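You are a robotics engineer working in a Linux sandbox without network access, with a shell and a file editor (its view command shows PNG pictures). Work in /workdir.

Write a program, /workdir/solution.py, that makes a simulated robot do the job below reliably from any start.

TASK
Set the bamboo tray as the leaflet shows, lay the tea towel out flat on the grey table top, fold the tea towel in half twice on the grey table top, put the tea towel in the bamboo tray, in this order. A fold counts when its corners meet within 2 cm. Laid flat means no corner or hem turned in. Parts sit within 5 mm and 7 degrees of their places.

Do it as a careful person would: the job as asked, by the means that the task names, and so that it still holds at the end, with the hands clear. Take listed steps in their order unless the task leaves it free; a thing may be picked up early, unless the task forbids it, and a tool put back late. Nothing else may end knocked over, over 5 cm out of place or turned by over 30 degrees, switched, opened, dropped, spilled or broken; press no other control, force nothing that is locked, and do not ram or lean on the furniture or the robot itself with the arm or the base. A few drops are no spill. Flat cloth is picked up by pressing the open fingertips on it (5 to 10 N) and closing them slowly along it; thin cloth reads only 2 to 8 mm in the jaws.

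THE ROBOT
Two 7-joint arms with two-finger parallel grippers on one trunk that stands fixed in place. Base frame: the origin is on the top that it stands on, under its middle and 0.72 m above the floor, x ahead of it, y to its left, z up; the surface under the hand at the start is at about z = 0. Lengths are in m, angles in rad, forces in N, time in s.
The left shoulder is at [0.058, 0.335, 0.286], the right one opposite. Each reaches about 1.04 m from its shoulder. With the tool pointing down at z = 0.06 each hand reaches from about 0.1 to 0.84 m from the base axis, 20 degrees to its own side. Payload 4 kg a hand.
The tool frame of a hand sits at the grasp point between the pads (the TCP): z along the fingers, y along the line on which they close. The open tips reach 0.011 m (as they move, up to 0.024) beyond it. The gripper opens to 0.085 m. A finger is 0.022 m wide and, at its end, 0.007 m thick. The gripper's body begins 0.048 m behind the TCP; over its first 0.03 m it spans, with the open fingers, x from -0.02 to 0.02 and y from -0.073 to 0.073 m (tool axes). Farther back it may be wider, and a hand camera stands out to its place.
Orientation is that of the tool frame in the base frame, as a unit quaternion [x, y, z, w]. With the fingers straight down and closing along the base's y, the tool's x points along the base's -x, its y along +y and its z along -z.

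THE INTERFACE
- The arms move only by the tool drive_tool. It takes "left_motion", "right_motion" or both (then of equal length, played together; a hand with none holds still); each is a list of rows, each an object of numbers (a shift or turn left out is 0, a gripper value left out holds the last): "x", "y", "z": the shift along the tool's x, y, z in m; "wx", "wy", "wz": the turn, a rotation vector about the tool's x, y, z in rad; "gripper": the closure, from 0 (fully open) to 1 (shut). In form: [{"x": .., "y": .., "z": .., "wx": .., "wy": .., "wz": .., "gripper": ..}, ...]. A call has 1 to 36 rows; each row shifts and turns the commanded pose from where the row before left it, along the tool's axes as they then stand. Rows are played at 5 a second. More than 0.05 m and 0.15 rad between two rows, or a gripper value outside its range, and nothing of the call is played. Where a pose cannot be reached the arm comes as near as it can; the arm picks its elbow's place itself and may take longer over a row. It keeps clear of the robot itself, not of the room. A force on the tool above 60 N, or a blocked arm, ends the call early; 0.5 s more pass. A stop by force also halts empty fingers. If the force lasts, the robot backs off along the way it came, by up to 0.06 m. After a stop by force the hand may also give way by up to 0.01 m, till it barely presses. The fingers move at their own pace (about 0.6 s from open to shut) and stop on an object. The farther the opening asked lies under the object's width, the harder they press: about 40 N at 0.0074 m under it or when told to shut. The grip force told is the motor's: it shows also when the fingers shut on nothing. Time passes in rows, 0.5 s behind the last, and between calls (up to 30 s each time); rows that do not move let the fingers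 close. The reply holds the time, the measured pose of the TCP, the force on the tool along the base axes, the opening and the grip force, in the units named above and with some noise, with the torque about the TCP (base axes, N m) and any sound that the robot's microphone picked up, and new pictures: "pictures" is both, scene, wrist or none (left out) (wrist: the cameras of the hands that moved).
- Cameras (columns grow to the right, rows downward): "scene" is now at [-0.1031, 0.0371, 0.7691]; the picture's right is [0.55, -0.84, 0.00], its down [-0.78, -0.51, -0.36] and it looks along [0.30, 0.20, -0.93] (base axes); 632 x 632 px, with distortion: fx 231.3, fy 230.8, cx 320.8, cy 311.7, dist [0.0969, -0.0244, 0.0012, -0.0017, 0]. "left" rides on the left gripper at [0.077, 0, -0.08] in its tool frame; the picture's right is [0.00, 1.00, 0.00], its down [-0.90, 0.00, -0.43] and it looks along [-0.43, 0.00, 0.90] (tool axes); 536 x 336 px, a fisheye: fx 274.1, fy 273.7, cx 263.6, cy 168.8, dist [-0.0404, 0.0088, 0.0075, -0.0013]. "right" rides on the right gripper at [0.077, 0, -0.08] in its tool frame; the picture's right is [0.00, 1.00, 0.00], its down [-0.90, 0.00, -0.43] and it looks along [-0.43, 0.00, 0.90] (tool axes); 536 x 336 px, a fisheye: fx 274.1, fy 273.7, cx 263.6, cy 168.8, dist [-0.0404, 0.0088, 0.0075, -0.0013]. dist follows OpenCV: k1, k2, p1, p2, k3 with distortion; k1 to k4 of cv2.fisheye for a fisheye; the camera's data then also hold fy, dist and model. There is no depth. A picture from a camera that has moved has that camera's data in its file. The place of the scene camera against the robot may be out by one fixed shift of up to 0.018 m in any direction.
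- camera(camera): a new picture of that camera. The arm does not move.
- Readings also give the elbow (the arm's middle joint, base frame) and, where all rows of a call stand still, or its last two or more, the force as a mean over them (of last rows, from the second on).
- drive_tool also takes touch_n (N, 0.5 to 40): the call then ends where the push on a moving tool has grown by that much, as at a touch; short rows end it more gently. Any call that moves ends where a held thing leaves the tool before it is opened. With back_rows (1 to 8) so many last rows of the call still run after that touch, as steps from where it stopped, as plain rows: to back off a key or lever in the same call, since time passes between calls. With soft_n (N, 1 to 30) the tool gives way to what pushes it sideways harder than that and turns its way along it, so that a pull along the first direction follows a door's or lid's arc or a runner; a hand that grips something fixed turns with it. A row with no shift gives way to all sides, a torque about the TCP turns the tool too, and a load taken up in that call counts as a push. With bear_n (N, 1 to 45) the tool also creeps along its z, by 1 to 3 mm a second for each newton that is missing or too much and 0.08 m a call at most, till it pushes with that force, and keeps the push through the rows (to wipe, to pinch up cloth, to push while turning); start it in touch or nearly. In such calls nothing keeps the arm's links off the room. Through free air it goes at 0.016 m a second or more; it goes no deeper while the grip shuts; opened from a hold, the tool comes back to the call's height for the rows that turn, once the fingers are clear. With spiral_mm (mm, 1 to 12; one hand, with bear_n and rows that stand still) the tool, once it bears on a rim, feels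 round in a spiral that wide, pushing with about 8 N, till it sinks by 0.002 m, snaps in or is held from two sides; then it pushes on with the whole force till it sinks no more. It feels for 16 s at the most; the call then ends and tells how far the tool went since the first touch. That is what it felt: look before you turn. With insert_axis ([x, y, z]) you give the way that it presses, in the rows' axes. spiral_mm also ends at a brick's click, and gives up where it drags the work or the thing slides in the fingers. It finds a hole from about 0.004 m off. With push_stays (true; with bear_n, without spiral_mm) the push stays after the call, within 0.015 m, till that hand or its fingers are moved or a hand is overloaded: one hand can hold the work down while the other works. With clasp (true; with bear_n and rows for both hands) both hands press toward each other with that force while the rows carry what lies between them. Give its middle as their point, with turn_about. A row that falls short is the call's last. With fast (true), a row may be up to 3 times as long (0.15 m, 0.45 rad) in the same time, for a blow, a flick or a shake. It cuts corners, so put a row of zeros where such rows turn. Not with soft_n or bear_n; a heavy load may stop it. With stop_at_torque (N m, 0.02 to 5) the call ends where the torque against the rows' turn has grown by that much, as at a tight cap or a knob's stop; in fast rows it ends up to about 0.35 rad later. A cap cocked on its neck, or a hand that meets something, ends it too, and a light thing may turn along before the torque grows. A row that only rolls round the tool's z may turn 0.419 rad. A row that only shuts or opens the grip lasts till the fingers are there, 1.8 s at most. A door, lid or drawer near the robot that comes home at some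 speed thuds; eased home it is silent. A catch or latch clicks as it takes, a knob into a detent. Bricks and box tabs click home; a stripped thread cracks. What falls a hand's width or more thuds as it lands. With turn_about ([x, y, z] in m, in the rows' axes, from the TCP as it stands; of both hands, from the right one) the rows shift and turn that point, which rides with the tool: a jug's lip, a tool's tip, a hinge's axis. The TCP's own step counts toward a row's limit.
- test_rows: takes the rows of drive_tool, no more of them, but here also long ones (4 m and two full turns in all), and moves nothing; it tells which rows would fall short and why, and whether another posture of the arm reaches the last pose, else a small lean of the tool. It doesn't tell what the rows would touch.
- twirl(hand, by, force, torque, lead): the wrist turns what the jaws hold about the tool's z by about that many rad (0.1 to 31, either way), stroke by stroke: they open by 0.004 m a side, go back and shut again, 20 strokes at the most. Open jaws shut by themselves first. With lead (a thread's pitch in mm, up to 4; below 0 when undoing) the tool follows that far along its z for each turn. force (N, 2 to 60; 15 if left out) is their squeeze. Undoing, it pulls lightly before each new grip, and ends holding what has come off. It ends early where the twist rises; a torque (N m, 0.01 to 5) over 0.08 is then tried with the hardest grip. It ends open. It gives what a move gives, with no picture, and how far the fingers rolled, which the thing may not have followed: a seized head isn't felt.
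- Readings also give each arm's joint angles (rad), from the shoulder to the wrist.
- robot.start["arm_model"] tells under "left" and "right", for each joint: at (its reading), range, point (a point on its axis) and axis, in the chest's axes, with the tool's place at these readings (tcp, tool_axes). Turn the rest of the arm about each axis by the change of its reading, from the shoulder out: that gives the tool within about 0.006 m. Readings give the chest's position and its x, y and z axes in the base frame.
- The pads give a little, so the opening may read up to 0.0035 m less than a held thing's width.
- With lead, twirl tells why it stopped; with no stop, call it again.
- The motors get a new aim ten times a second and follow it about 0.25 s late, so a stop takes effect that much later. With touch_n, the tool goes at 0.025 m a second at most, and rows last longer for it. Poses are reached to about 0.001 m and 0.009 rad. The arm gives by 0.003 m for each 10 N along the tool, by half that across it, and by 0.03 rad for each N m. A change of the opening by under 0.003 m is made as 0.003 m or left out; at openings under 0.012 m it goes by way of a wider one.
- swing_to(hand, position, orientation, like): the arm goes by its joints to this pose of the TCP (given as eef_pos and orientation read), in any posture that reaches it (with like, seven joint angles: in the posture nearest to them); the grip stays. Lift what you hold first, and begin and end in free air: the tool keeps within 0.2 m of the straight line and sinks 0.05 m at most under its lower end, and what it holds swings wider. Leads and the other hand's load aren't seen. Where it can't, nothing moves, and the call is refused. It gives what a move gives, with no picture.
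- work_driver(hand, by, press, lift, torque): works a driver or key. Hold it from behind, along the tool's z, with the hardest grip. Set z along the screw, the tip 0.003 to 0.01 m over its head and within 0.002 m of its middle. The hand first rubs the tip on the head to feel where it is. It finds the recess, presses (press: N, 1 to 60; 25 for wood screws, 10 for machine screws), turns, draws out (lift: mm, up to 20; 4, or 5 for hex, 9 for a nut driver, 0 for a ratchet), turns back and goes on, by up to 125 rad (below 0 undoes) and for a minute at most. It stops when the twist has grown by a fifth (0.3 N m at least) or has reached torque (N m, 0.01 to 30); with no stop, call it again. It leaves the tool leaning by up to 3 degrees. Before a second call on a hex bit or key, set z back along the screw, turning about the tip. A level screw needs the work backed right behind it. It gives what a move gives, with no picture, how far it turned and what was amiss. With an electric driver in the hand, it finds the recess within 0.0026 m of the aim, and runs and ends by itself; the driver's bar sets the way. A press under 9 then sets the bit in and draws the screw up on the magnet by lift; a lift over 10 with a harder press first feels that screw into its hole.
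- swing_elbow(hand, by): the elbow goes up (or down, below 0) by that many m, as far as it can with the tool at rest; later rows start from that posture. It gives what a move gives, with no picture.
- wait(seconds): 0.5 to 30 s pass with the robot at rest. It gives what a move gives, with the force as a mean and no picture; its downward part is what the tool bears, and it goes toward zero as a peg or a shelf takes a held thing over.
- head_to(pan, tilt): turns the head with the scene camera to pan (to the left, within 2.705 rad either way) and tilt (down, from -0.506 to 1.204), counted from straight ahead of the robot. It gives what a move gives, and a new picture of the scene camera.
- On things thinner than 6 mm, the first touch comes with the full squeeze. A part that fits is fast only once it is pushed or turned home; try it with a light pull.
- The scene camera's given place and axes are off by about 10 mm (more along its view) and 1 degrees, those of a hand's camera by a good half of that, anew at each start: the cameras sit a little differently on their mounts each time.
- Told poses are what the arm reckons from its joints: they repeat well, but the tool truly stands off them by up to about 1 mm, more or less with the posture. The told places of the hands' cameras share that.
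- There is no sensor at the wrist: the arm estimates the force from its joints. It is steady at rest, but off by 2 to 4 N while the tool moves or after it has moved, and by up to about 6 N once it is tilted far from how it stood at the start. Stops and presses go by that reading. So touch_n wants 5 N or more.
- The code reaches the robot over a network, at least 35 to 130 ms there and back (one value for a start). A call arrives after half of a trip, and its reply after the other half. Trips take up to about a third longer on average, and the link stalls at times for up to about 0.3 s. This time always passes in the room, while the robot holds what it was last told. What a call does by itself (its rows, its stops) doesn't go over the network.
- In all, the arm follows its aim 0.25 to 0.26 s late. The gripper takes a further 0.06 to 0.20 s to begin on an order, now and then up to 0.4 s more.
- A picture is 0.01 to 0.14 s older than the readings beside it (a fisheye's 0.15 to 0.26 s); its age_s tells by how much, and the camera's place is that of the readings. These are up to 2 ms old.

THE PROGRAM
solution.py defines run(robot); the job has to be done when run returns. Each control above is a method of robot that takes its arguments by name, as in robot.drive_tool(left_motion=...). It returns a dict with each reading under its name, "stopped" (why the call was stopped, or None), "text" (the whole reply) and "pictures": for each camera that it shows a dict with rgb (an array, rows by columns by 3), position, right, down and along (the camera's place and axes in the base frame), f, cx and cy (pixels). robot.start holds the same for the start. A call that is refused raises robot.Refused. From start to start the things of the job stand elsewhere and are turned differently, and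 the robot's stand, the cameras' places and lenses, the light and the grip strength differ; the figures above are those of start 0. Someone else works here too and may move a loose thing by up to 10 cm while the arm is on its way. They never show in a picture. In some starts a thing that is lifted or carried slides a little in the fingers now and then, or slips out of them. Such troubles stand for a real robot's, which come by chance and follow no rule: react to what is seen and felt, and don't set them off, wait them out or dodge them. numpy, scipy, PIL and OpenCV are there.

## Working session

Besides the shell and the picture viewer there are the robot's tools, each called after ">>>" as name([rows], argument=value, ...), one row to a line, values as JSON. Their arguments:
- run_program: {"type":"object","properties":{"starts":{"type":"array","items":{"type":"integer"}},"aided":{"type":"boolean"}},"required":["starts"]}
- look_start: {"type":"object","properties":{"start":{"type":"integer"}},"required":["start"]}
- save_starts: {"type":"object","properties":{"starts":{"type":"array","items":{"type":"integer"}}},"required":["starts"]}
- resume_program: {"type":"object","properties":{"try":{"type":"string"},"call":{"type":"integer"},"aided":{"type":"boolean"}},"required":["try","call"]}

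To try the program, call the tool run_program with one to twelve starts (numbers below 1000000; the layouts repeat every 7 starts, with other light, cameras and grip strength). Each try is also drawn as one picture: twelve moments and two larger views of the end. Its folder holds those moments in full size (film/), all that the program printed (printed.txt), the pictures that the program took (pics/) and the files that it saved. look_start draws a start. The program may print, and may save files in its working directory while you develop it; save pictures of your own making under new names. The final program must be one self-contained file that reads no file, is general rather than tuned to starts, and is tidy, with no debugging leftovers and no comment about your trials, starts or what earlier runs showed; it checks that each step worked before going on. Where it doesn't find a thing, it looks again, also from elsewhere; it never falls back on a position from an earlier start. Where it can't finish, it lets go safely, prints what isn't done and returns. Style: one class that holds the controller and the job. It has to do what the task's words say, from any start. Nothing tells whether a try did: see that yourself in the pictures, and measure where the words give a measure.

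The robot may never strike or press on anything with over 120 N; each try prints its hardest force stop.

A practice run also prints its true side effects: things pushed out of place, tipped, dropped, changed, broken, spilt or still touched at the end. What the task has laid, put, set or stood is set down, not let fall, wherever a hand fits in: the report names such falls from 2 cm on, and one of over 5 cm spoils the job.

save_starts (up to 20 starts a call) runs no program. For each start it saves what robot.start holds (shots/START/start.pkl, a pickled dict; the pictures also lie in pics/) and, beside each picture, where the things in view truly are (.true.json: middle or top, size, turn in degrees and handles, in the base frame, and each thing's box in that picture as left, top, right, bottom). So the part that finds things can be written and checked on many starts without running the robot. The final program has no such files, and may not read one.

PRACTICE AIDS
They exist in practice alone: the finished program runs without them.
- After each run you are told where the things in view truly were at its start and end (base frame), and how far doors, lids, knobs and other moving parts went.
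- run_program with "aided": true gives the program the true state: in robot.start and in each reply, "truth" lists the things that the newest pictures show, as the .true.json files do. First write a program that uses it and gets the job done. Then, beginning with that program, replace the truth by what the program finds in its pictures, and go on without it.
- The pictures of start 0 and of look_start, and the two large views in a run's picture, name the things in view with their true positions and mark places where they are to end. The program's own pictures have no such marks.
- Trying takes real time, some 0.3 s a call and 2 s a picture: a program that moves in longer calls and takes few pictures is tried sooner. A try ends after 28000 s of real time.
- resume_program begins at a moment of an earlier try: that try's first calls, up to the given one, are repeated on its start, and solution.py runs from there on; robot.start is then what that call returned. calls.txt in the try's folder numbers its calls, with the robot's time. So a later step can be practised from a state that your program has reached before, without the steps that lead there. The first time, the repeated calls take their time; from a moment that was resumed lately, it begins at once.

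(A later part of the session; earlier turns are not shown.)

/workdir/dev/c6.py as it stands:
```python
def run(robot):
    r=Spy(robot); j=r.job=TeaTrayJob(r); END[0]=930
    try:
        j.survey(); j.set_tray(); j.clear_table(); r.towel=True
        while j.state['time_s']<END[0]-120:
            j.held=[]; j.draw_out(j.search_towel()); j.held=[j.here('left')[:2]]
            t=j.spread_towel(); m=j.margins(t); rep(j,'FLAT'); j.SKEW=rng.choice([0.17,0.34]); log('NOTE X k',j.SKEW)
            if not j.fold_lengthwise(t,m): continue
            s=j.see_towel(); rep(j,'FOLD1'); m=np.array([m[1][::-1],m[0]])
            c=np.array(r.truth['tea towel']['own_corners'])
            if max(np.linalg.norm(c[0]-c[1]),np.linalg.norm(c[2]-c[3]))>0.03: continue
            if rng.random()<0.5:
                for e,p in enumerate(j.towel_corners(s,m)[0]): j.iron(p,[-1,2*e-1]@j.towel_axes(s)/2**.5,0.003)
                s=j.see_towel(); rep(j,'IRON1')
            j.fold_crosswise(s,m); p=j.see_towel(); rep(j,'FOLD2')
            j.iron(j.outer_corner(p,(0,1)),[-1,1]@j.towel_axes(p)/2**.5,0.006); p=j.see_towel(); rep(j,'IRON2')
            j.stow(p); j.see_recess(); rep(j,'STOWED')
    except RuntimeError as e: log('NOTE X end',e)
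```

View /workdir/v/a.png

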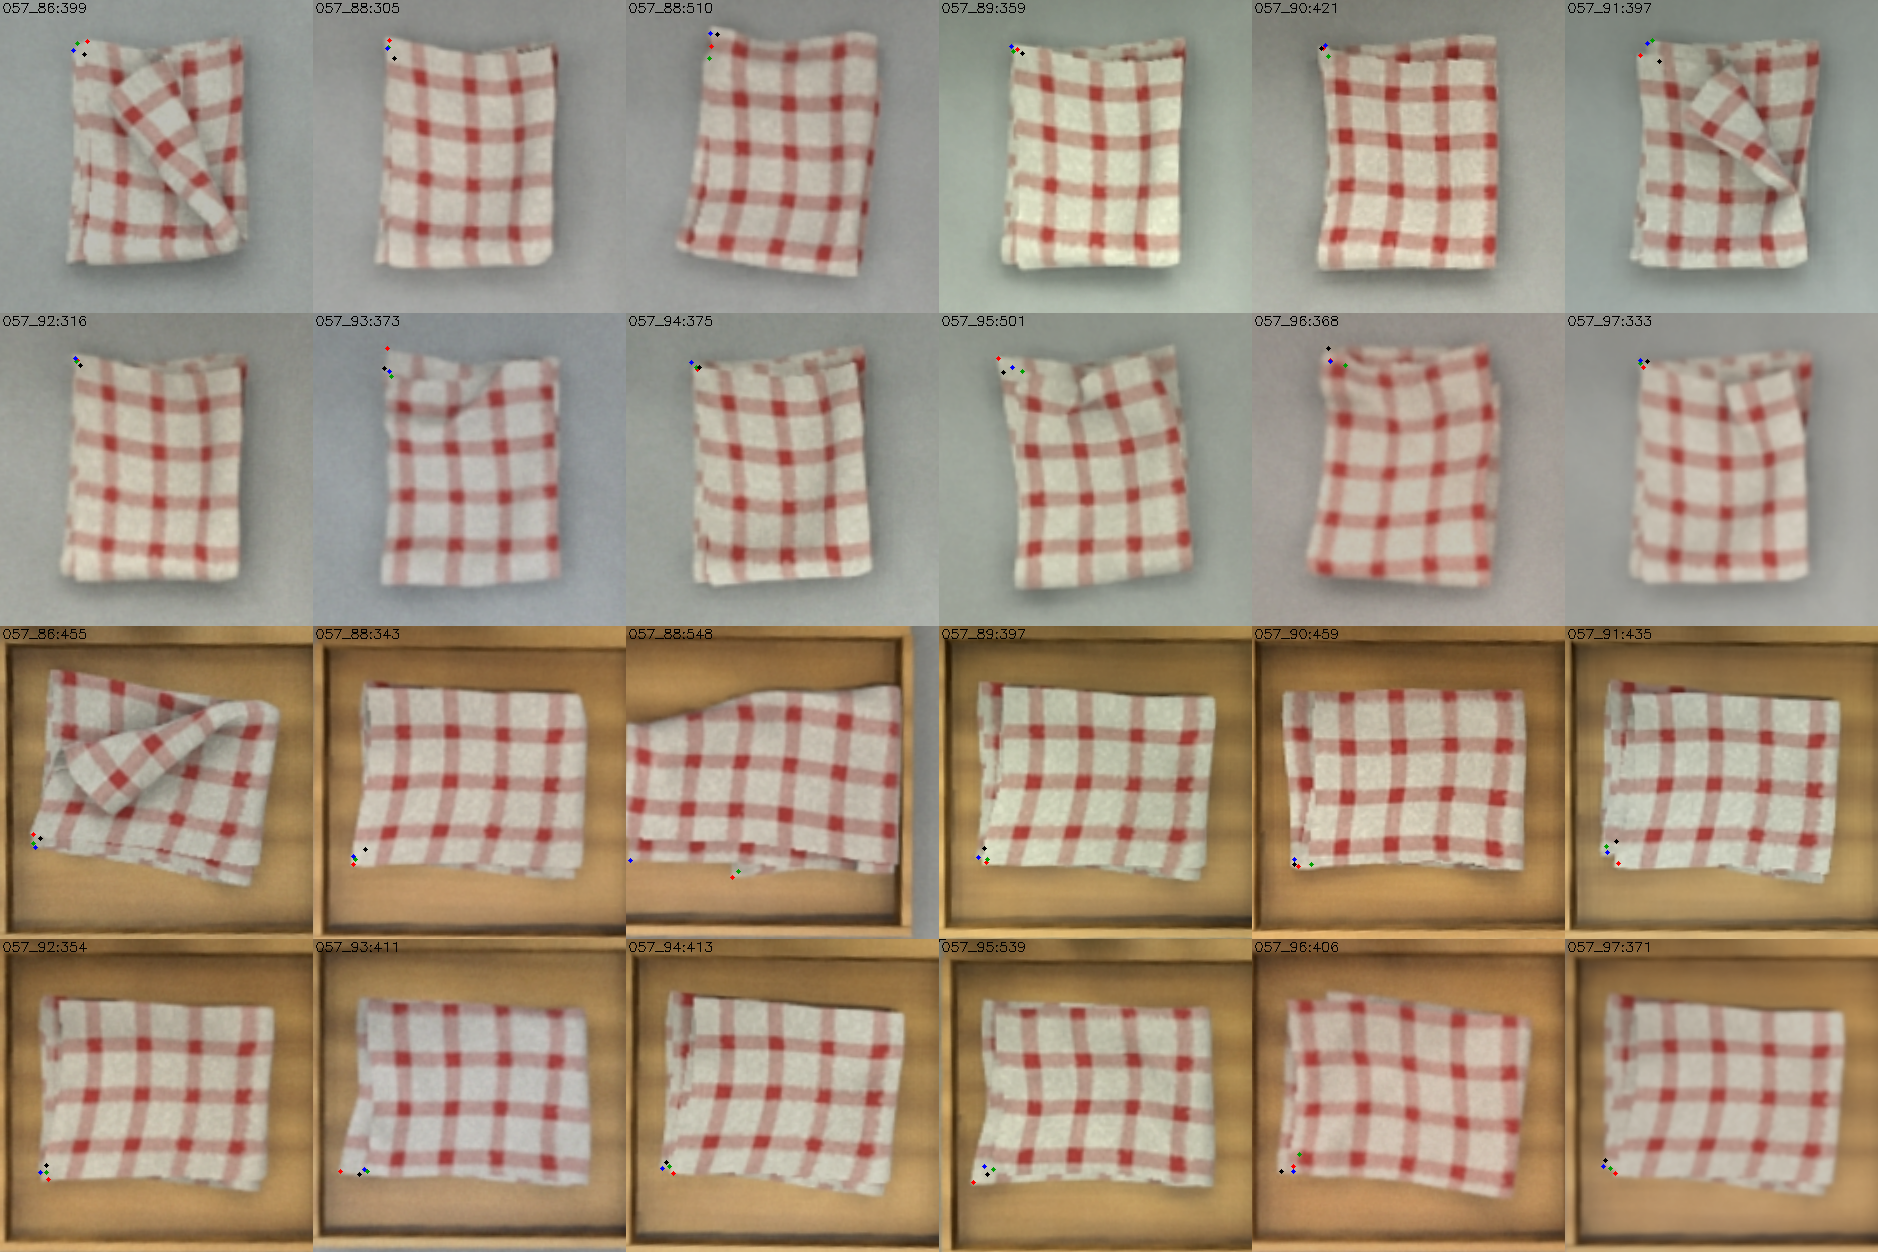

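```bash
cd /workdir && wc -l src/* dev/harness.py dev/c6.py && cat mk.sh && cat src/00_head.py src/05_init.py src/10_motion.py
```

```text
   19 src/00_head.py
   45 src/05_init.py
  178 src/10_motion.py
  114 src/20_camera.py
   51 src/25_table.py
   89 src/30_tray.py
  265 src/35_rings.py
   35 src/40_board.py
  191 src/50_cloth.py
  284 src/55_spread.py
  156 src/60_fold.py
   48 src/80_job.py
  136 dev/harness.py
   18 dev/c6.py
 1629 total
#!/bin/bash
# mk.sh [experiment.py]: builds solution.py from src (with the dev harness if an experiment is given)
cd /workdir
cat src/[0-8]*.py > dev/job.py
if [ -n "$1" ]; then cat dev/job.py dev/harness.py "$1" > solution.py; else cat dev/job.py src/9*.py > solution.py; fi
python3 -m py_compile solution.py && date
"""Sets a tea tasting tray as its leaflet shows, then spreads, folds and stows the tea towel.

A pose is [x, y, z, yaw, lean_x, lean_y] in the base frame: the fingers point down, the hand's
camera stands out toward yaw, and the fingertips are tipped along the lean vector (rad).
"""
from itertools import combinations, takewhile

import cv2
import numpy as np
from scipy import ndimage
from scipy.optimize import least_squares
from scipy.sparse.csgraph import connected_components
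from scipy.spatial.transform import Rotation

UP = np.array([0.0, 0.0, 1.0])
HANDS = ("left", "right")


class TeaTrayJob:
    WRIST = 0.31

    # The tray in its own axes: half sides, heights, and the wells from the largest to the smallest.
    TRAY = np.array([0.13, 0.16])
    RIM, BLOCK, FLOOR = 0.024, 0.018, 0.006
    WELLS = np.array([[-0.0931, 0.1155], [-0.0143, 0.1155], [0.0534, 0.1155], [0.1063, 0.1155]])
    WELL_RADII = (0.0288, 0.0208, 0.0167, 0.0116)
    RECESS = np.array([0.0, -0.041])
    BOARD = np.array([0.115, 0.075])

    # The parts in the leaflet's order. A part is known by the circles (rings) that it shows at the
    # height rim; it is gripped with the fingertips depth below its top, and ends with its foot at seat.
    PARTS = {
        "cup": dict(height=0.062, rim=0.062, rings=(0.0283, 0.024), grip=0.055, depth=0.03, well=0, seat=0.006),
        "infuser": dict(height=0.052, rim=0.052, rings=(0.029, 0.0272), grip=0.058, depth=0.013, well=0, seat=0.026,
                        into="cup"),
        "lid": dict(height=0.029, rim=0.011, rings=(0.0293,), grip=0.0156, depth=0.014, well=0, seat=0.071,
                    into="infuser"),
        "bowl": dict(height=0.042, rim=0.042, rings=(0.029, 0.026), grip=0.0565, depth=0.018, well=1, seat=0.006,
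                     tint=(-1.0, 2.0, -1.0)),
        "jar": dict(height=0.052, rim=0.051, rings=(0.015,), grip=0.031, depth=0.026, well=2, seat=0.006),
        "timer": dict(height=0.072, rim=0.072, rings=(0.0108,), grip=0.022, depth=0.028, well=3, seat=0.006,
                      tint=(-0.5, 0.0, 0.5)),
    }

    # The towel's stripes cross in a lattice of this pitch and count, and run on to a hem by one of these margins.
    PITCH, LATTICE, MARGINS = 0.04, (9, 7), np.array([0.0145, 0.026])
    # The pixel of the towel's maps, and the opening for a pinch.
    PIXEL, PINCH = 0.002, 0.038
    SKEW = 0.2

    def __init__(self, robot):
        self.robot = robot
        self.state = robot.start
        self.arms = robot.start["arm_model"]
        self.mounts = {camera: np.zeros(6) for camera in HANDS + ("scene",)}
        self.edge = None
        self.tray = None
        self.board = None
        self.loose = {}
        self.placed = []
        self.held = []
        self.deeper = 0.0
        self.random = np.random.default_rng(0)

    # ------------------------------------------------------------------ geometry

    @staticmethod
    def wrap(angle):
        return (angle + np.pi) % (2 * np.pi) - np.pi

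    @staticmethod
    def heading(angle):
        return np.stack([np.cos(angle), np.sin(angle)], -1)

    @staticmethod
    def bearing(vector):
        return np.arctan2(vector[..., 1], vector[..., 0])

    @staticmethod
    def turned(points, angle):
        c, s = np.cos(angle), np.sin(angle)
        return np.asarray(points, float) @ np.array([[c, s], [-s, c]])

    @staticmethod
    def lifted(points, z):
        points = np.asarray(points, float)
        return np.concatenate([points, np.broadcast_to(z, points.shape[:-1])[..., None]], -1)

    @staticmethod
    def pose(xy, z, yaw, lean=(0.0, 0.0)):
        return np.array([xy[0], xy[1], z, yaw, lean[0], lean[1]], float)

    @staticmethod
    def raised(pose, by):
        return pose + [0, 0, by, 0, 0, 0]

    @staticmethod
    def tool_axes(pose):
        c, s = np.cos(pose[3]), np.sin(pose[3])
        upright = np.array([[c, s, 0], [s, -c, 0], [0, 0, -1]])
        return Rotation.from_rotvec([pose[5], -pose[4], 0]).as_matrix() @ upright

    @staticmethod
    def tip_reach(width):
        """How far the fingertips stand out beyond the TCP at this opening."""
        return 0.024 - 0.013 * (width / 0.085) ** 2.6

    # ------------------------------------------------------------------ arms

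    def here(self, hand):
        axes = Rotation.from_quat(self.state[hand + "_orientation"]).as_matrix()
        lean = axes[:2, 2] / np.sinc(np.arccos(np.clip(-axes[2, 2], -1, 1)) / np.pi)
        upright = Rotation.from_rotvec([-lean[1], lean[0], 0]).as_matrix() @ axes
        return np.r_[self.state[hand + "_eef_pos"], self.bearing(upright[:, 0]), lean]

    def width(self, hand):
        return self.state[hand + "_width"]

    def foot(self, hand):
        """Where the arm stands on the table."""
        return np.add(self.arms[hand]["point"][0], self.state["chest position"])[:2]

    def outward(self, hand, pose):
        """The bearing of the wrist from the arm's foot."""
        return self.bearing(pose[:2] - self.WRIST * self.tool_axes(pose)[:2, 2] - self.foot(hand))

    def forward_kinematics(self, hand, joints):
        arm = self.arms[hand]
        turn, shift = np.eye(3), np.array(self.state["chest position"], float)
        points, axes = [], []
        for point, axis, rest, angle in zip(arm["point"], arm["axis"], arm["at"], joints):
            points.append(turn @ point + shift)
            axes.append(turn @ axis)
            turn = turn @ cv2.Rodrigues(np.multiply(axis, angle - rest))[0]
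            shift = points[-1] - turn @ point
        return turn @ arm["tcp"] + shift, turn @ np.transpose(arm["tool_axes"]), np.array(points), np.array(axes)

    def posture(self, hand, pose):
        """Joint angles that reach the pose with the elbow up, or None."""
        sense, out = self.arms[hand]["axis"][0][2], self.outward(hand, pose)
        joints = np.array([sense * out, 0.6, 0, 1.5, 0, 1.0, sense * self.wrap(pose[3] - out)])
        low, high = np.transpose(self.arms[hand]["range"])
        wanted = self.tool_axes(pose)
        for _ in range(30):
            tcp, tool, points, axes = self.forward_kinematics(hand, joints)
            error = np.r_[pose[:3] - tcp, 0.3 * Rotation.from_matrix(wanted @ tool.T).as_rotvec()]
            if np.linalg.norm(error) < 1e-3:
                return joints
            jacobian = np.vstack([np.cross(axes, tcp - points).T, 0.3 * axes.T])
            jacobian[:, 2] = 0
            joints += jacobian.T @ np.linalg.solve(jacobian @ jacobian.T + 1e-3 * np.eye(6), error)
            joints = np.clip(joints, low + 0.03, high - 0.03)
        return None

    def reachable(self, hand, pose, level=False):
        """The pose, leaned as little as the arm needs to reach it; if level, both fingertips stay equally high."""
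        away = self.heading(self.bearing(pose[:2] - self.foot(hand)))
        if np.linalg.norm(pose[:2] - self.foot(hand)) < 0.35:
            away = -away
        if level:
            away = self.heading(pose[3]) * np.sign(away @ self.heading(pose[3]))
        for lean in np.arange(0, 0.3 if level else 1.1, 0.04):
            leaned = pose + np.r_[0, 0, 0, 0, lean * away]
            if self.posture(hand, leaned) is not None:
                return leaned
        return pose

    def unwound(self, hand, poses):
        """The present pose and the given ones, with yaws that keep the last joint off its stops."""
        path = [self.here(hand)]
        out = self.outward(hand, path[0])
        joint = self.arms[hand]["axis"][0][2] * self.state[hand + "_joint angles"][6]
        twist = joint + self.wrap(path[0][3] - out - joint)
        for pose in poses:
            new_out = self.outward(hand, pose)
            new_twist = self.wrap(pose[3] - new_out)
            path.append(np.r_[pose[:3], path[-1][3] + new_twist - twist + self.wrap(new_out - out), pose[4:]])
            out, twist = new_out, new_twist

    def drive(self, rows, **options):
        """Plays rows for one hand or both; False if the robot stopped early."""
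        for first in range(0, len(next(iter(rows.values()))), 36):
            motion = {hand + "_motion": part[first:first + 36] for hand, part in rows.items()}
            self.state = self.robot.drive_tool(**motion, **options)
            if self.state["stopped"]:
                return False
        return True

    def follow(self, ways, step=0.04, opening=None, gradually=False, **options):
        """Takes each hand in ways through its poses, in step with the other, by at most step a row."""
        paths = {hand: self.unwound(hand, poses) for hand, poses in ways.items()}
        legs = np.diff(list(paths.values()), axis=1)
        needed = np.maximum(np.linalg.norm(legs[..., :3], axis=-1) / step,
                            np.linalg.norm(legs[..., 3:], axis=-1) / min(0.13, 4 * step))
        counts = np.maximum(1, np.ceil(needed.max(0))).astype(int)
        rows = {}
        for hand, path in paths.items():
            poses = [path[0]]
            for start, end, count in zip(path, path[1:], counts):
                poses.extend(np.linspace(start, end, count + 1)[1:])
            rows[hand] = []
            for start, end in zip(poses, poses[1:]):
                axes = self.tool_axes(start)
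                turn = Rotation.from_matrix(axes.T @ self.tool_axes(end)).as_rotvec()
                values = np.r_[axes.T @ (end - start)[:3], turn].tolist()
                rows[hand].append(dict(zip(("x", "y", "z", "wx", "wy", "wz"), values)))
            if opening is not None:
                widths = np.linspace(self.width(hand), opening, len(poses) if gradually else 2)[1:]
                for row, width in zip(rows[hand], widths):
                    row["gripper"] = self.closure(width)
        return self.drive(rows, **options)

    def move(self, hand, *poses, **options):
        return self.follow({hand: poses}, **options)

    def miss(self, hand, pose):
        return np.linalg.norm(self.here(hand)[:3] - pose[:3])

    def swing(self, hand, pose):
        """Goes to a pose in free air by the joints, which also brings the elbow up."""
        joints = self.posture(hand, pose)
        if joints is None:
            return False
        try:
            self.state = self.robot.swing_to(
                hand=hand, position=pose[:3].tolist(), like=joints.tolist(),
                orientation=Rotation.from_matrix(self.tool_axes(pose)).as_quat().tolist())
        except self.robot.Refused:
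            return False
        return self.miss(hand, pose) < 0.01

    @staticmethod
    def closure(opening):
        return float(np.clip(1 - opening / 0.085, 0, 1))

    def set_opening(self, hands, opening, rows=1):
        """Opens or shuts the fingers, the more slowly the more rows it is spread over."""
        motion = {hand: [{"gripper": self.closure(width)}
                         for width in np.linspace(self.width(hand), opening, rows + 1)[1:]] for hand in hands}
        self.drive(motion)
```

```bash
cd /workdir && cat src/60_fold.py src/80_job.py dev/c6.py dev/harness.py
```

```text
    # ------------------------------------------------------------------ folding the towel

    def fold_lengthwise(self, towel, margins):
        """Lifts the towel's long middle line with both hands till the halves hang together, and lays them down turned.

        Hanging skews the weave toward the corners with equal margins; the pinch is set askew to make up for that.
        """
        right, left = self.towel_corners(towel, margins).mean(1)
        middle, direction, span = (left + right) / 2, self.bearing(left - right), np.linalg.norm(left - right) - 0.06
        skew = -self.SKEW * np.sign(np.prod(np.diff(margins)))
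        if not self.pinch(self.pair(middle, 0.024, direction, span, skew), 0.055):
            return False
        self.follow_pairs(self.pair(middle, 0.19, direction, span, 0), step=0.02)
        self.mark('HUNG')
        self.follow_pairs(self.pair(self.spot(0.26, 0.18), 0.19, self.edge[0] + np.pi / 4, span, 0), step=0.025)
        return self.sweep(self.spot(0.398, 0.19), self.edge[0] + np.pi / 2, span, 0, -1,
                          [(0.23, 0.19), (0.23, 0.158), (0.17, 0.135), (0.11, 0.11), (0.04, 0.065), (0, 0.034)])

    def tipped(self, point, z, way, lean):
        """A pose for the right hand, tipped by lean degrees along the way, with the fingers closing along it."""
        return self.pose(point, z, self.bearing(way) - np.pi / 2, np.radians(lean) * way)

    def grip_overhang(self, point, way, opening):
        """Grips all layers where the towel stands out over the table's edge, on the line through this point.

        The lower fingertip feels for the edge and stays close to it while the fingers shut, to scoop up what droops.
        """
        def at(tips, z, lean, width):
            reach = self.tip_reach(width) * np.sin(np.radians(lean)) - width / 2 * np.cos(np.radians(lean))
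            return self.tipped(self.at_edge(point, way, tips - reach), z, way, lean)

        self.rise("right", 0.12)
        self.move("right", at(-0.09, 0.12, 45, opening), at(-0.05, 0.012, 78, opening), opening=opening)
        self.move("right", at(-0.003, 0.0065, 78, opening), step=0.012)
        self.move("right", at(0.007, 0.0065, 78, opening), step=0.002, touch_n=7)
        felt = self.on_table(self.here("right"))[1] - self.on_table(at(0, 0.0065, 78, opening))[1]
        self.note('felt',felt)
        tips = min(felt, 0.0015) - 0.002
        self.move("right", at(tips, 0.0065, 78, opening))
        self.move("right", at(tips, 0.0065, 78, 0), step=0.0015, opening=0, gradually=True)
        self.set_opening(["right"], 0)
        if self.has_cloth("right"):
            self.move("right", self.raised(self.here("right"), 0.012))
            return True
        self.set_opening(["right"], opening)
        self.move("right", at(-0.05, 0.012, 78, opening), at(-0.09, 0.12, 45, opening))
        return False

    def at_edge(self, point, way, inward):
        """The point, moved along the way till it is so far in from the table's edge."""
        return point + way * (inward - self.on_table(point)[1]) / (way @ self.heading(self.edge[0] + np.pi / 2))

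    def fold_crosswise(self, strip, margins):
        """Draws the strip's end a little over the table's edge, grips it there and takes it to the other end."""
        overhang = 0.02
        for _ in range(3):
            across, lengthwise = self.towel_axes(strip)
            near, far = self.strip_corners(strip, margins)
            end, yaw = near + 0.05 * across, self.bearing(-lengthwise)
            start, goal = (self.pose(place + 0.02 * across + 0.06 * lengthwise, 0, yaw)
                           for place in (end, self.at_edge(end, lengthwise, -overhang)))
            self.slide(start, [goal], 4)
            strip = self.see_towel()
            if strip is None or min(strip["lattice"].shape[:2]) < 3:
                return
            near, far = self.strip_corners(strip, margins)
            lengthwise = self.heading(self.bearing(far - near))
            across = self.turned(lengthwise, -np.pi / 2)
            end = near + 0.05 * across
            self.note('cross',self.on_table(near),self.on_table(far),self.on_table(end))
            if abs(self.on_table(end)[1] + overhang) < 0.006 and self.grip_overhang(end, lengthwise, 0.05):
                break
        else:
            return
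        start = self.here("right")[:2]
        goal = far + 0.05 * across - (0.042 + (start - near) @ lengthwise) * lengthwise
        way = [(0.05, 0.05, 60), (0.23, 0.13, 40), (0.6, 0.18, 15), (0.87, 0.135, 0), (0.95, 0.075, 0), (1, 0.037, 0)]
        self.move("right", *(self.tipped(start + part * (goal - start), z, lengthwise, lean) for part, z, lean in way), step=0.02)
        self.comb_out(["right"], lengthwise)

    def strip_corners(self, strip, margins):
        """The open corners of the once folded towel, as if its near end didn't droop over the table's edge."""
        unseen = (max(self.LATTICE) - strip["lattice"].shape[1]) * self.PITCH
        return self.towel_corners(strip, margins + [[0, 0], [unseen, 0]])[0]

    def stow(self, packet):
        """Turns the packet's open end over the table's edge, grips it there and draws it into the tray's recess."""
        self.find_tray()
        self.park("left")
        inward = self.heading(self.edge[0] + np.pi / 2)
        axes, low, high = self.towel_bounds(packet)
        half, middle = (high - low)[1] / 2, (low + high) / 2 @ axes
        goal = self.spot(0.27, half - 0.028)
        way = [self.pose(middle, 0, self.bearing(-axes[1])), self.pose((middle + goal) / 2, 0, self.edge[0])]
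        for _ in range(3):
            way += [self.pose(goal + back * inward, 0, self.bearing(inward)) for back in (0.035, 0)]
            self.slide(way[0], way[1:], 4)
            packet = self.see_towel()
            if packet is None:
                return
            (across, lengthwise), low, high = self.towel_bounds(packet)
            self.note('stow',self.on_table(low[1]*lengthwise+high[0]*across),high-low)
            self.mark('TURNED')
            if self.grip_overhang((high[0] - 0.048) * across + low[1] * lengthwise, lengthwise, 0.065):
                break
            way = [self.pose((low + high)[0] / 2 * across + (high[1] - half) * lengthwise, 0, self.bearing(lengthwise))]
        else:
            return
        start = self.here("right")[:2]
        way = self.heading(self.tray[2])
        line = [(0.115, 0.23, 65), (0.105, 0.175, 65), (0.045, 0.16, 65), (-0.035, 0.105, 62), (-0.063, 0.07, 55),
                (-0.086, 0.04, 45)]
        line = [self.tipped(self.on_tray(self.RECESS + [x, -0.015]), z, way, lean) for x, z, lean in line]
        halfway = self.heading(self.bearing(way + lengthwise))
        if self.move("right", self.tipped(start + 0.015 * lengthwise, 0.08, lengthwise, 70),
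                     self.tipped(start + 0.085 * lengthwise, 0.19, lengthwise, 65),
                     self.tipped(self.on_tray(self.RECESS - [0.185, 0.03]), 0.23, halfway, 65), line[0]):
            self.move("right", *line[1:], step=0.02)
        self.let_go(["right"], 0.025)

    def see_recess(self):
        """The map of the tray's recess, or None unless the towel lies all inside the tray."""
        middle = self.on_tray(self.RECESS)
        self.rise("right", 0.2)
        self.move("right", self.viewpoint("right", self.lifted(middle, 0), 0.28, self.tray[2]), opening=0.085)
        towel = self.towel_map(self.look("right"), middle, 0.24, 0.012)
        if towel is None or not towel["stripes"].any():
            return None
        places = np.abs(self.turned(towel["points"][towel["stripes"]] - self.tray[:2], -self.tray[2]))
        self.note('recess',self.TRAY-np.percentile(places, 99.8, axis=0))
        return towel if np.all(np.percentile(places, 99.8, axis=0) < self.TRAY) else None

    def fold_and_stow(self):
        """Takes the towel from any state through all its steps; False as soon as one has not worked."""
        for _ in range(4):
            towel = self.spread_towel()
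            margins = self.margins(towel)
            self.mark('FLAT')
            if self.fold_lengthwise(towel, margins):
                break
        (back, front), (near, far) = margins
        width, length = self.PITCH * np.sort(self.LATTICE)
        strip = self.see_towel()
        self.mark('FOLD1')
        if not self.is_folded(strip, (width / 2, length), {(0, 0): (front, near), (0, 1): (front, far)}):
            return False
        self.fold_crosswise(strip, margins)
        packet = self.see_towel()
        self.mark('FOLD2')
        if not self.is_folded(packet, (width / 2, length / 2), {(0, 1): (back, near)}):
            return False
        self.stow(packet)
        packet = self.see_recess()
        self.mark('STOWED')
        return self.is_folded(packet, (length / 2, width / 2), {(0, 0): (near, back)})

    # ------------------------------------------------------------------ the job

    def survey(self):
        """Finds the table's edge and the tray, and calibrates both hand cameras on the tray."""
        view = self.look("scene")
        if not (self.spot_tray(view) and self.spot_edge(view)):
            raise RuntimeError("the tray or the table's edge was not found")
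        self.move("left", self.raised(self.here("left"), 0.05), self.reachable("left", self.over(0.82, 0.36, 0.34)))
        self.calibrate("right", [(-0.1, 0.02, 0.18, -1.6), (0.04, 0.12, 0.13, -0.8), (-0.09, 0.12, 0.13, 0),
                                 (0.02, 0.1, 0.13, 0.9), (-0.14, 0.18, 0.2, 1.7)])
        self.move("right", self.over(0.02, -0.08, 0.3, -45))
        self.calibrate("left", [(0.0, 0.0, 0.18, 1.7), (0.08, 0.11, 0.11, 1.0), (-0.02, 0.11, 0.11, 0),
                                (0.12, 0.04, 0.16, -1.2), (-0.06, 0.11, 0.11, -2.2), (-0.14, 0.08, 0.18, -3.0)])
        self.note('CAL',self.tray,self.mounts['left'],self.mounts['right'])

    def set_tray(self):
        self.search_parts("cup", self.spot(0.3, 0.14))
        for name in self.PARTS:
            self.set_part(name)

    def clear_table(self):
        """Measures the table's edge and slides the empty board out of the way; gives where it lay."""
        self.move("left", self.raised(self.here("left"), 0.05), self.reachable("left", self.over(0.75, 0.33, 0.3)))
        views = [self.look_at("right", self.lifted(self.spot(along, 0.08), 0), 0.22, self.edge[0] + 1.5) for along in (0.2, 0.4)]
        if not self.fit_edge(views):
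            raise RuntimeError("the table's edge could not be measured")
        home = self.board = self.find_board(self.spot(0.28, 0.14))
        self.note('edge',self.edge,home)
        self.move_board(np.r_[self.spot(-0.01, 0.125), self.edge[0]])
        return home

    def put_away_towel(self):
        for _ in range(4):
            self.draw_out(self.search_towel(), [])
            if self.fold_and_stow():
                return
        raise RuntimeError("the tea towel could not be folded neatly and stowed")

    def do_job(self):
        self.survey()
        self.set_tray()
        home = self.clear_table()
        self.robot.towel = True; self.mark('TRAYDONE')
        self.put_away_towel()
        self.board = self.find_board(self.board)
        self.move_board(home)
        self.park("right")
def run(robot):
    r=Spy(robot); j=r.job=TeaTrayJob(r); END[0]=930
    try:
        j.survey(); j.set_tray(); j.clear_table(); r.towel=True
        while j.state['time_s']<END[0]-120:
            j.held=[]; j.draw_out(j.search_towel()); j.held=[j.here('left')[:2]]
            t=j.spread_towel(); m=j.margins(t); rep(j,'FLAT'); j.SKEW=rng.choice([0.17,0.34]); log('NOTE X k',j.SKEW)
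            if not j.fold_lengthwise(t,m): continue
            s=j.see_towel(); rep(j,'FOLD1'); m=np.array([m[1][::-1],m[0]])
            c=np.array(r.truth['tea towel']['own_corners'])
            if max(np.linalg.norm(c[0]-c[1]),np.linalg.norm(c[2]-c[3]))>0.03: continue
            if rng.random()<0.5:
                for e,p in enumerate(j.towel_corners(s,m)[0]): j.iron(p,[-1,2*e-1]@j.towel_axes(s)/2**.5,0.003)
                s=j.see_towel(); rep(j,'IRON1')
            j.fold_crosswise(s,m); p=j.see_towel(); rep(j,'FOLD2')
            j.iron(j.outer_corner(p,(0,1)),[-1,1]@j.towel_axes(p)/2**.5,0.006); p=j.see_towel(); rep(j,'IRON2')
            j.stow(p); j.see_recess(); rep(j,'STOWED')
    except RuntimeError as e: log('NOTE X end',e)

import pickle, time
U=np.array([1,1])/2**.5; V=np.array([-1,1])/2**.5
def uv(p): p=np.asarray(p,float); return np.stack([p[...,:2]@U,p[...,:2]@V],-1)
def uvz(p): p=np.asarray(p,float); return np.concatenate([uv(p),p[...,2:3]],-1)
def xy(u,v): return u*U+v*V
def Y(a): return np.radians(a+45)
def P(u,v,z,yaw,lean=0,toward=0): return TeaTrayJob.pose(xy(u,v),z,Y(yaw),np.radians(lean)*TeaTrayJob.heading(Y(toward)))
def r3(a,n=3): return np.round(np.asarray(a,float),n).tolist()
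LOG=open('log.txt','w')
def log(*a): print(*a,file=LOG,flush=True)
class Spy:
    """logs calls and saves pictures with their truth"""
    def __init__(s,robot):
        s._r=robot; s.Refused=robot.Refused; s.n=0; s.truth={t['name']:t for t in robot.start.get('truth',[])}; s.last=robot.start
        s.start=dict(robot.start); s.start.setdefault('arm_model',ARM); s.job=None; s.t0=time.time()
        pickle.dump(s.start,open('start.pkl','wb'))
    def __getattr__(s,name):
        f=getattr(s._r,name)
        def g(**k):
            s.n+=1
            try: r=f(**k)
            except s.Refused as e: log(s.n,name,'REFUSED',e); raise
            if r.get('pictures'):
                s.truth={t['name']:t for t in r.get('truth',[])}
                for c,pic in r['pictures'].items():
                    pickle.dump(dict(pic=pic,cam=c,truth=r.get('truth'),state={k:v for k,v in s.last.items() if k not in('pictures','truth','arm_model','text')},mount={k:v.copy() for k,v in s.job.mounts.items()},edge=s.job.edge,tray=s.job.tray),open(f'p{s.n:04d}_{c}.pkl','wb'))
                t=s.truth.get('tea towel')
                log(s.n,name,k.get('camera'),*(['towel',r3(uvz(t['own_corners'])),t['lies_open'],t['top_z']] if t and s.towel else []))
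            if 'left_eef_pos' in r and name!='test_rows':
                s.last=r
                hs=[h for h in HANDS if h+'_motion' in k or k.get('hand')==h]
                if name!='camera':
                  log(s.n,name,'t%.0f/%.0f'%(r['time_s'],time.time()-s.t0),{a:b for a,b in k.items() if 'motion' not in a and a not in('position','orientation','like','hand')} or '',
                    *[f"{h[0]}{r3(uvz(r[h+'_eef_pos']),4)} w{r[h+'_width']} F{r[h+'_wrist_force']} q{r3(r[h+'_joint angles'],1)}" for h in hs],(r['stopped'] or '')[:150],
                    *[l[:140] for l in r['text'].split('\n') if ('sound' in l or 'short' in l or 'heard' in l or 'spiral' in l)])
            return r
        return g
    towel=False
ARM={'left': {'at': [-0.3831, 0.41539, 0.44942, 1.47061, -0.18186, 1.29748, -2.29197], 'range': [[-3.05433, 3.05433], [-2.19911, 2.19911], [-3.05433, 3.05433], [0.03491, 2.53073], [-3.05433, 3.05433], [-2.04204, 2.04204], [-3.05433, 3.05433]], 'point': [[0.06, 0.33, -0.1283], [0.058, 0.335, 0.0], [0.1343, 0.3726, 0.1925], [0.2176, 0.4, 0.3839], [0.3547, 0.5462, 0.3265], [0.4223, 0.6226, 0.2979], [0.4222, 0.6226, 0.1304]], 'axis': [[0.0, 0.0, -1.0], [-0.3738, 0.9275, 0.0], [0.3743, 0.1508, 0.915], [-0.7054, 0.6868, 0.1753], [0.6364, 0.7226, -0.2701], [-0.7502, 0.6612, 0.0013], [-0.0011, 0.0007, -1.0]], 'slides': [False, False, False, False, False, False, False], 'tcp': [0.4221, 0.6227, -0.0116], 'tool_axes': [[-1.0, 0.0012, 0.0011], [0.0012, 1.0, 0.0007], [-0.0011, 0.0007, -1.0]]}, 'right': {'at': [0.89989, 0.48293, 0.01361, 1.36886, -0.00628, 1.2877, 2.25531], 'range': [[-3.05433, 3.05433], [-2.19911, 2.19911], [-3.05433, 3.05433], [0.03491, 2.53073], [-3.05433, 3.05433], [-2.04204, 2.04204], [-3.05433, 3.05433]], 'point': [[0.06, -0.33, -0.1283], [0.0642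, -0.3333, 0.0], [0.1299, -0.2608, 0.1864], [0.1857, -0.1803, 0.3726], [0.3075, -0.0211, 0.3148], [0.3717, 0.0578, 0.2855], [0.3718, 0.0582, 0.118]], 'axis': [[0.0, 0.0, 1.0], [-0.7832, 0.6217, 0.0], [-0.2887, -0.3637, -0.8857], [-0.7757, 0.6311, -0.0063], [-0.6078, -0.7442, 0.2772], [-0.7746, 0.6325, -0.0003], [-0.0017, -0.0016, 1.0]], 'slides': [False, False, False, False, False, False, False], 'tcp': [0.3721, 0.0584, -0.024], 'tool_axes': [[-1.0, 0.0002, -0.0017], [0.0002, 1.0, 0.0016], [0.0017, 0.0016, -1.0]]}}
def tw(r,cam='scene'):
    r.towel=True; r.camera(camera=cam); t=r.truth.get('tea towel')
    return None if t is None else np.array(t['own_corners'])
def look(j,h):
    j.robot.towel=True; j.state=j.robot.wait(seconds=0.5); j.robot.camera(camera=h)
def pinch(j,ps,op=0.04,force=7):
    j.follow({h:[np.r_[p[:2],0.07,p[3:]],np.r_[p[:2],0.034,p[3:]]] for h,p in ps.items()},opening=op)
    for h,p in ps.items():
        j.move(h,np.r_[p[:2],0.01,p[3:]],step=0.004,touch_n=5)
        j.drive({h:[dict(gripper=float(g)) for g in np.linspace(j.closure(op),1,6)[1:]]+[{}]},bear_n=force)
def cp(j,h,c,i,k,m,along=0.02,inw=0.015,flip=False):
    """pinch pose at corner i, hem toward k, other hem toward m"""
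    a=c[k,:2]-c[i,:2]; a/=np.linalg.norm(a); b=np.array([-a[1],a[0]]); b*=np.sign(b@(c[m,:2]-c[i,:2]))
    yaw=j.bearing(a if a@U>0 else -a)
    return j.reachable(h,j.pose(c[i,:2]+along*a+inw*b,0.025,yaw))
def hp(j,h,corner,a,body,along=0.02,inw=0.013,pref=0):
    """pinch pose: corner, hem direction a, a point on the body side"""
    a=a[:2]/np.linalg.norm(a[:2]); b=np.array([-a[1],a[0]]); b*=np.sign(b@(body[:2]-corner[:2]))
    yaw=j.bearing(a)+(np.pi if h=='left' else 0)*0+pref
    return j.reachable(h,j.pose(corner[:2]+along*a+inw*b,0.025,yaw))
def lay(j,drop,vend,uc=0.305,travel=None):
    L,R=HANDS; r=j.robot; a,b=j.here(L),j.here(R); d=a[:2]-b[:2]; span=np.linalg.norm(d); rot=j.wrap(Y(0)-j.bearing(d))
    yl,yr=a[3]+rot,b[3]+rot; v0=vend-(travel or drop+0.06)
    def at(v,z,span): return {L:j.reachable(L,j.pose(xy(uc+span/2,v),z,yl)),R:j.reachable(R,j.pose(xy(uc-span/2,v),z,yr))}
    def go(ps,**k): return j.follow({h:[p[h] for p in ps] for h in HANDS},**k)
    go([{L:j.raised(a,0.08),R:j.raised(b,0.08)},at(v0,drop+0.04,span-0.01)])
    go([at(v0,drop+0.04,span+0.1)],step=0.002,touch_n=5)
    span=np.linalg.norm(j.here(L)[:2]-j.here(R)[:2])-0.006; log('span',span); tw(r)
    go([at(v0+0.03,drop+0.01,span),at(v0+0.3*(vend-v0),0.85*drop,span),at(v0+0.7*(vend-v0),0.4*drop,span),at(vend,0.034,span)],step=0.03)
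    tw(r); j.set_opening([L,R],0.04)
    j.follow({L:[j.raised(j.here(L),0.06),P(0.55,-0.08,0.25,0)],R:[j.raised(j.here(R),0.06),P(0.3,-0.13,0.3,0)]},opening=0.085)
    look(j,R); return tw(r)
def pinch2(j,ps,op=0.024,force=8):
    j.follow({h:[np.r_[p[:2],0.07,p[3:]],np.r_[p[:2],0.036,p[3:]]] for h,p in ps.items()},opening=op)
    j.follow({h:[np.r_[p[:2],0.029,p[3:]]] for h,p in ps.items()},step=0.004,touch_n=5)
    j.drive({h:[{},{},{}]+[dict(gripper=float(g)) for g in np.linspace(j.closure(op),1,5)[1:]]+[{}] for h in ps},bear_n=force)
    if min(j.width(h) for h in ps)<0.0006: raise SystemExit('missed')
def tc(j,h):
    look(j,h); return np.array(j.robot.truth['tea towel']['own_corners'])
def fold(j,ends,H,lean,zend=0.034):
    S={h:j.here(h) for h in ends}; ways={}
    for h,e in ends.items():
        s=S[h]; d=e-s[:2]; n=d/np.linalg.norm(d)
        ways[h]=[j.reachable(h,j.pose(s[:2]+d*t,zend+H*z,s[3],-n*np.radians(lean)*k)) for t,z,k in [(0.1,0.25,0),(0.3,0.8,0),(0.5,1,0.3),(0.75,0.75,0.7),(0.93,0.3,1),(1,0,1)]]
    j.follow(ways,step=0.02); tw(j.robot)
    j.set_opening(list(ends),0.025,2)
    j.follow({h:[j.here(h)+np.r_[-0.045*j.tool_axes(j.here(h))[:,2],0,0,0]] for h in ends},step=0.02)
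def lay3(j,drop,end,way,travel):
    """lays along table yaw `way`, the hands' middle ending at end (u,v)"""
    L,R=HANDS; r=j.robot; a,b=j.here(L),j.here(R); d=a[:2]-b[:2]; span=np.linalg.norm(d)
    n=j.heading(Y(way)); t=j.heading(Y(90 if way==0 else 0)); rot=j.wrap(j.bearing(t)-j.bearing(d)); yl,yr=a[3]+rot,b[3]+rot; e=xy(*end)
    def at(k,z,span): c=e-n*travel*(1-k); return {L:j.reachable(L,j.pose(c+t*span/2,z,yl)),R:j.reachable(R,j.pose(c-t*span/2,z,yr))}
    def go(ps,**k): return j.follow({h:[p[h] for p in ps] for h in HANDS},**k)
    go([{L:j.raised(a,0.08),R:j.raised(b,0.08)},at(0.4,drop+0.04,span-0.01),at(0,drop+0.04,span-0.01)])
    go([at(0,drop+0.04,span+0.1)],step=0.002,touch_n=5)
    span=np.linalg.norm(j.here(L)[:2]-j.here(R)[:2])-0.006; log('span',span); tw(r)
    go([at(0.1,drop+0.01,span),at(0.3,0.85*drop,span),at(0.5,0.63*drop,span),at(0.7,0.4*drop,span),at(1,0.034,span)],step=0.03)
    j.set_opening([L,R],0.04)
    j.follow({h:[j.raised(j.here(h),0.08)] for h in HANDS})
    return tw(r)
def restore(j,state):
    j.mounts={k:np.array(v) for k,v in state['mount'].items()}; j.edge=np.array(state['edge']); j.tray=np.array(state['tray']); j.placed=list(j.PARTS); j.robot.towel=True; j.board=np.r_[j.spot(-0.01,0.125),j.edge[0]]
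def rep(j,tag):
    t=j.robot.truth.get('tea towel')
    if not t: log('NOTE REP',tag,'unseen'); return
    c=uvz(t['own_corners']); d=lambda a,b:np.linalg.norm(c[a]-c[b])
    s=' '.join(f"{a}{b}:{(c[b]-c[a])[0]*1e3:.0f}/{(c[b]-c[a])[1]*1e3:.0f}|{d(a,b)*1e3:.0f}" for a in range(4) for b in range(a+1,4) if d(a,b)<0.12)
    log('NOTE REP',tag,j.robot.n,s,'z',np.round(c[:,2]*1e3).astype(int).tolist(),t['lies_open'],t['top_z'])
def stage(j,tag,ends):
    out=[]
    for h in HANDS:
        v=j.look(h); t=j.towel_map(v,j.here(h)[:2],0.16,0.006); d=uv(t['dots']); e=ends[h]
        d=d[(np.abs(np.abs(d[:,1]-e[1])-0.06)<0.025)]; out.append(h[0]+str(np.sort(np.round((d[:,0]-e[0])*1e3).astype(int)).tolist()))
    c=uvz(j.robot.truth['tea towel']['own_corners']); k={h:np.argsort(np.abs(c[:,1]-ends[h][1]))[:2] for h in HANDS}
    log('NOTE',tag,j.robot.n,*out,*[h[0]+str(np.round((c[np.sort(k[h])]-np.r_[ends[h],0])*1e3).astype(int).tolist()) for h in HANDS])
def dogs(j,t):
    c=np.array(j.robot.truth['tea towel']['own_corners']); I=j.towel_corners(t,j.margins(t)).reshape(4,2); ax=j.towel_axes(t); out={}
    for i,s in zip(I,np.array([[-1,-1],[-1,1],[1,-1],[1,1]])):
        k=np.linalg.norm(c[:,:2]-i,axis=1).argmin(); d=s@ax/2**.5
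        out[int(k)]=dict(c=i,d=d,tip=(i-c[k,:2])@d,side=(i-c[k,:2])@j.turned(d,np.pi/2),z=c[k,2],g=any(np.linalg.norm(h-i)<0.09 for h in j.held))
    return out
def dtxt(D): return ' '.join(f"{k}{'*' if D[k]['g'] else ':'}{D[k]['tip']*1e3:.0f}/{D[k]['side']*1e3:.0f}/z{D[k]['z']*1e3:.0f}" for k in sorted(D))
rng=np.random.default_rng(int(time.time()*1e6)%2**31)
END=[1e9]
def mark(j,tag):
    r=j.robot; r.towel=True
    if 'tea towel' not in r.truth: log('NOTE X',tag,r.n); return
    if tag in('SEEN','IRONED'):
        t=sys._getframe(2).f_locals['towel']
        if t is None or not j.lies_open(t): log('NOTE X shut',r.n,r.truth['tea towel']['lies_open'])
        else: h,c=j.turned_in(t); log('NOTE X',dict(SEEN='open',IRONED='iron')[tag],r.n,dtxt(dogs(j,t)),'seen %.0f/%.0f'%(h*1e3,c.max()*1e3),'R'*int(j.lies_ready(t)))
        if j.state['time_s']>END[0] and not j.lies_ready(t): raise RuntimeError('time')
        return
    if tag=='HUNG': r.camera(camera='scene')
    rep(j,tag)
import sys
```

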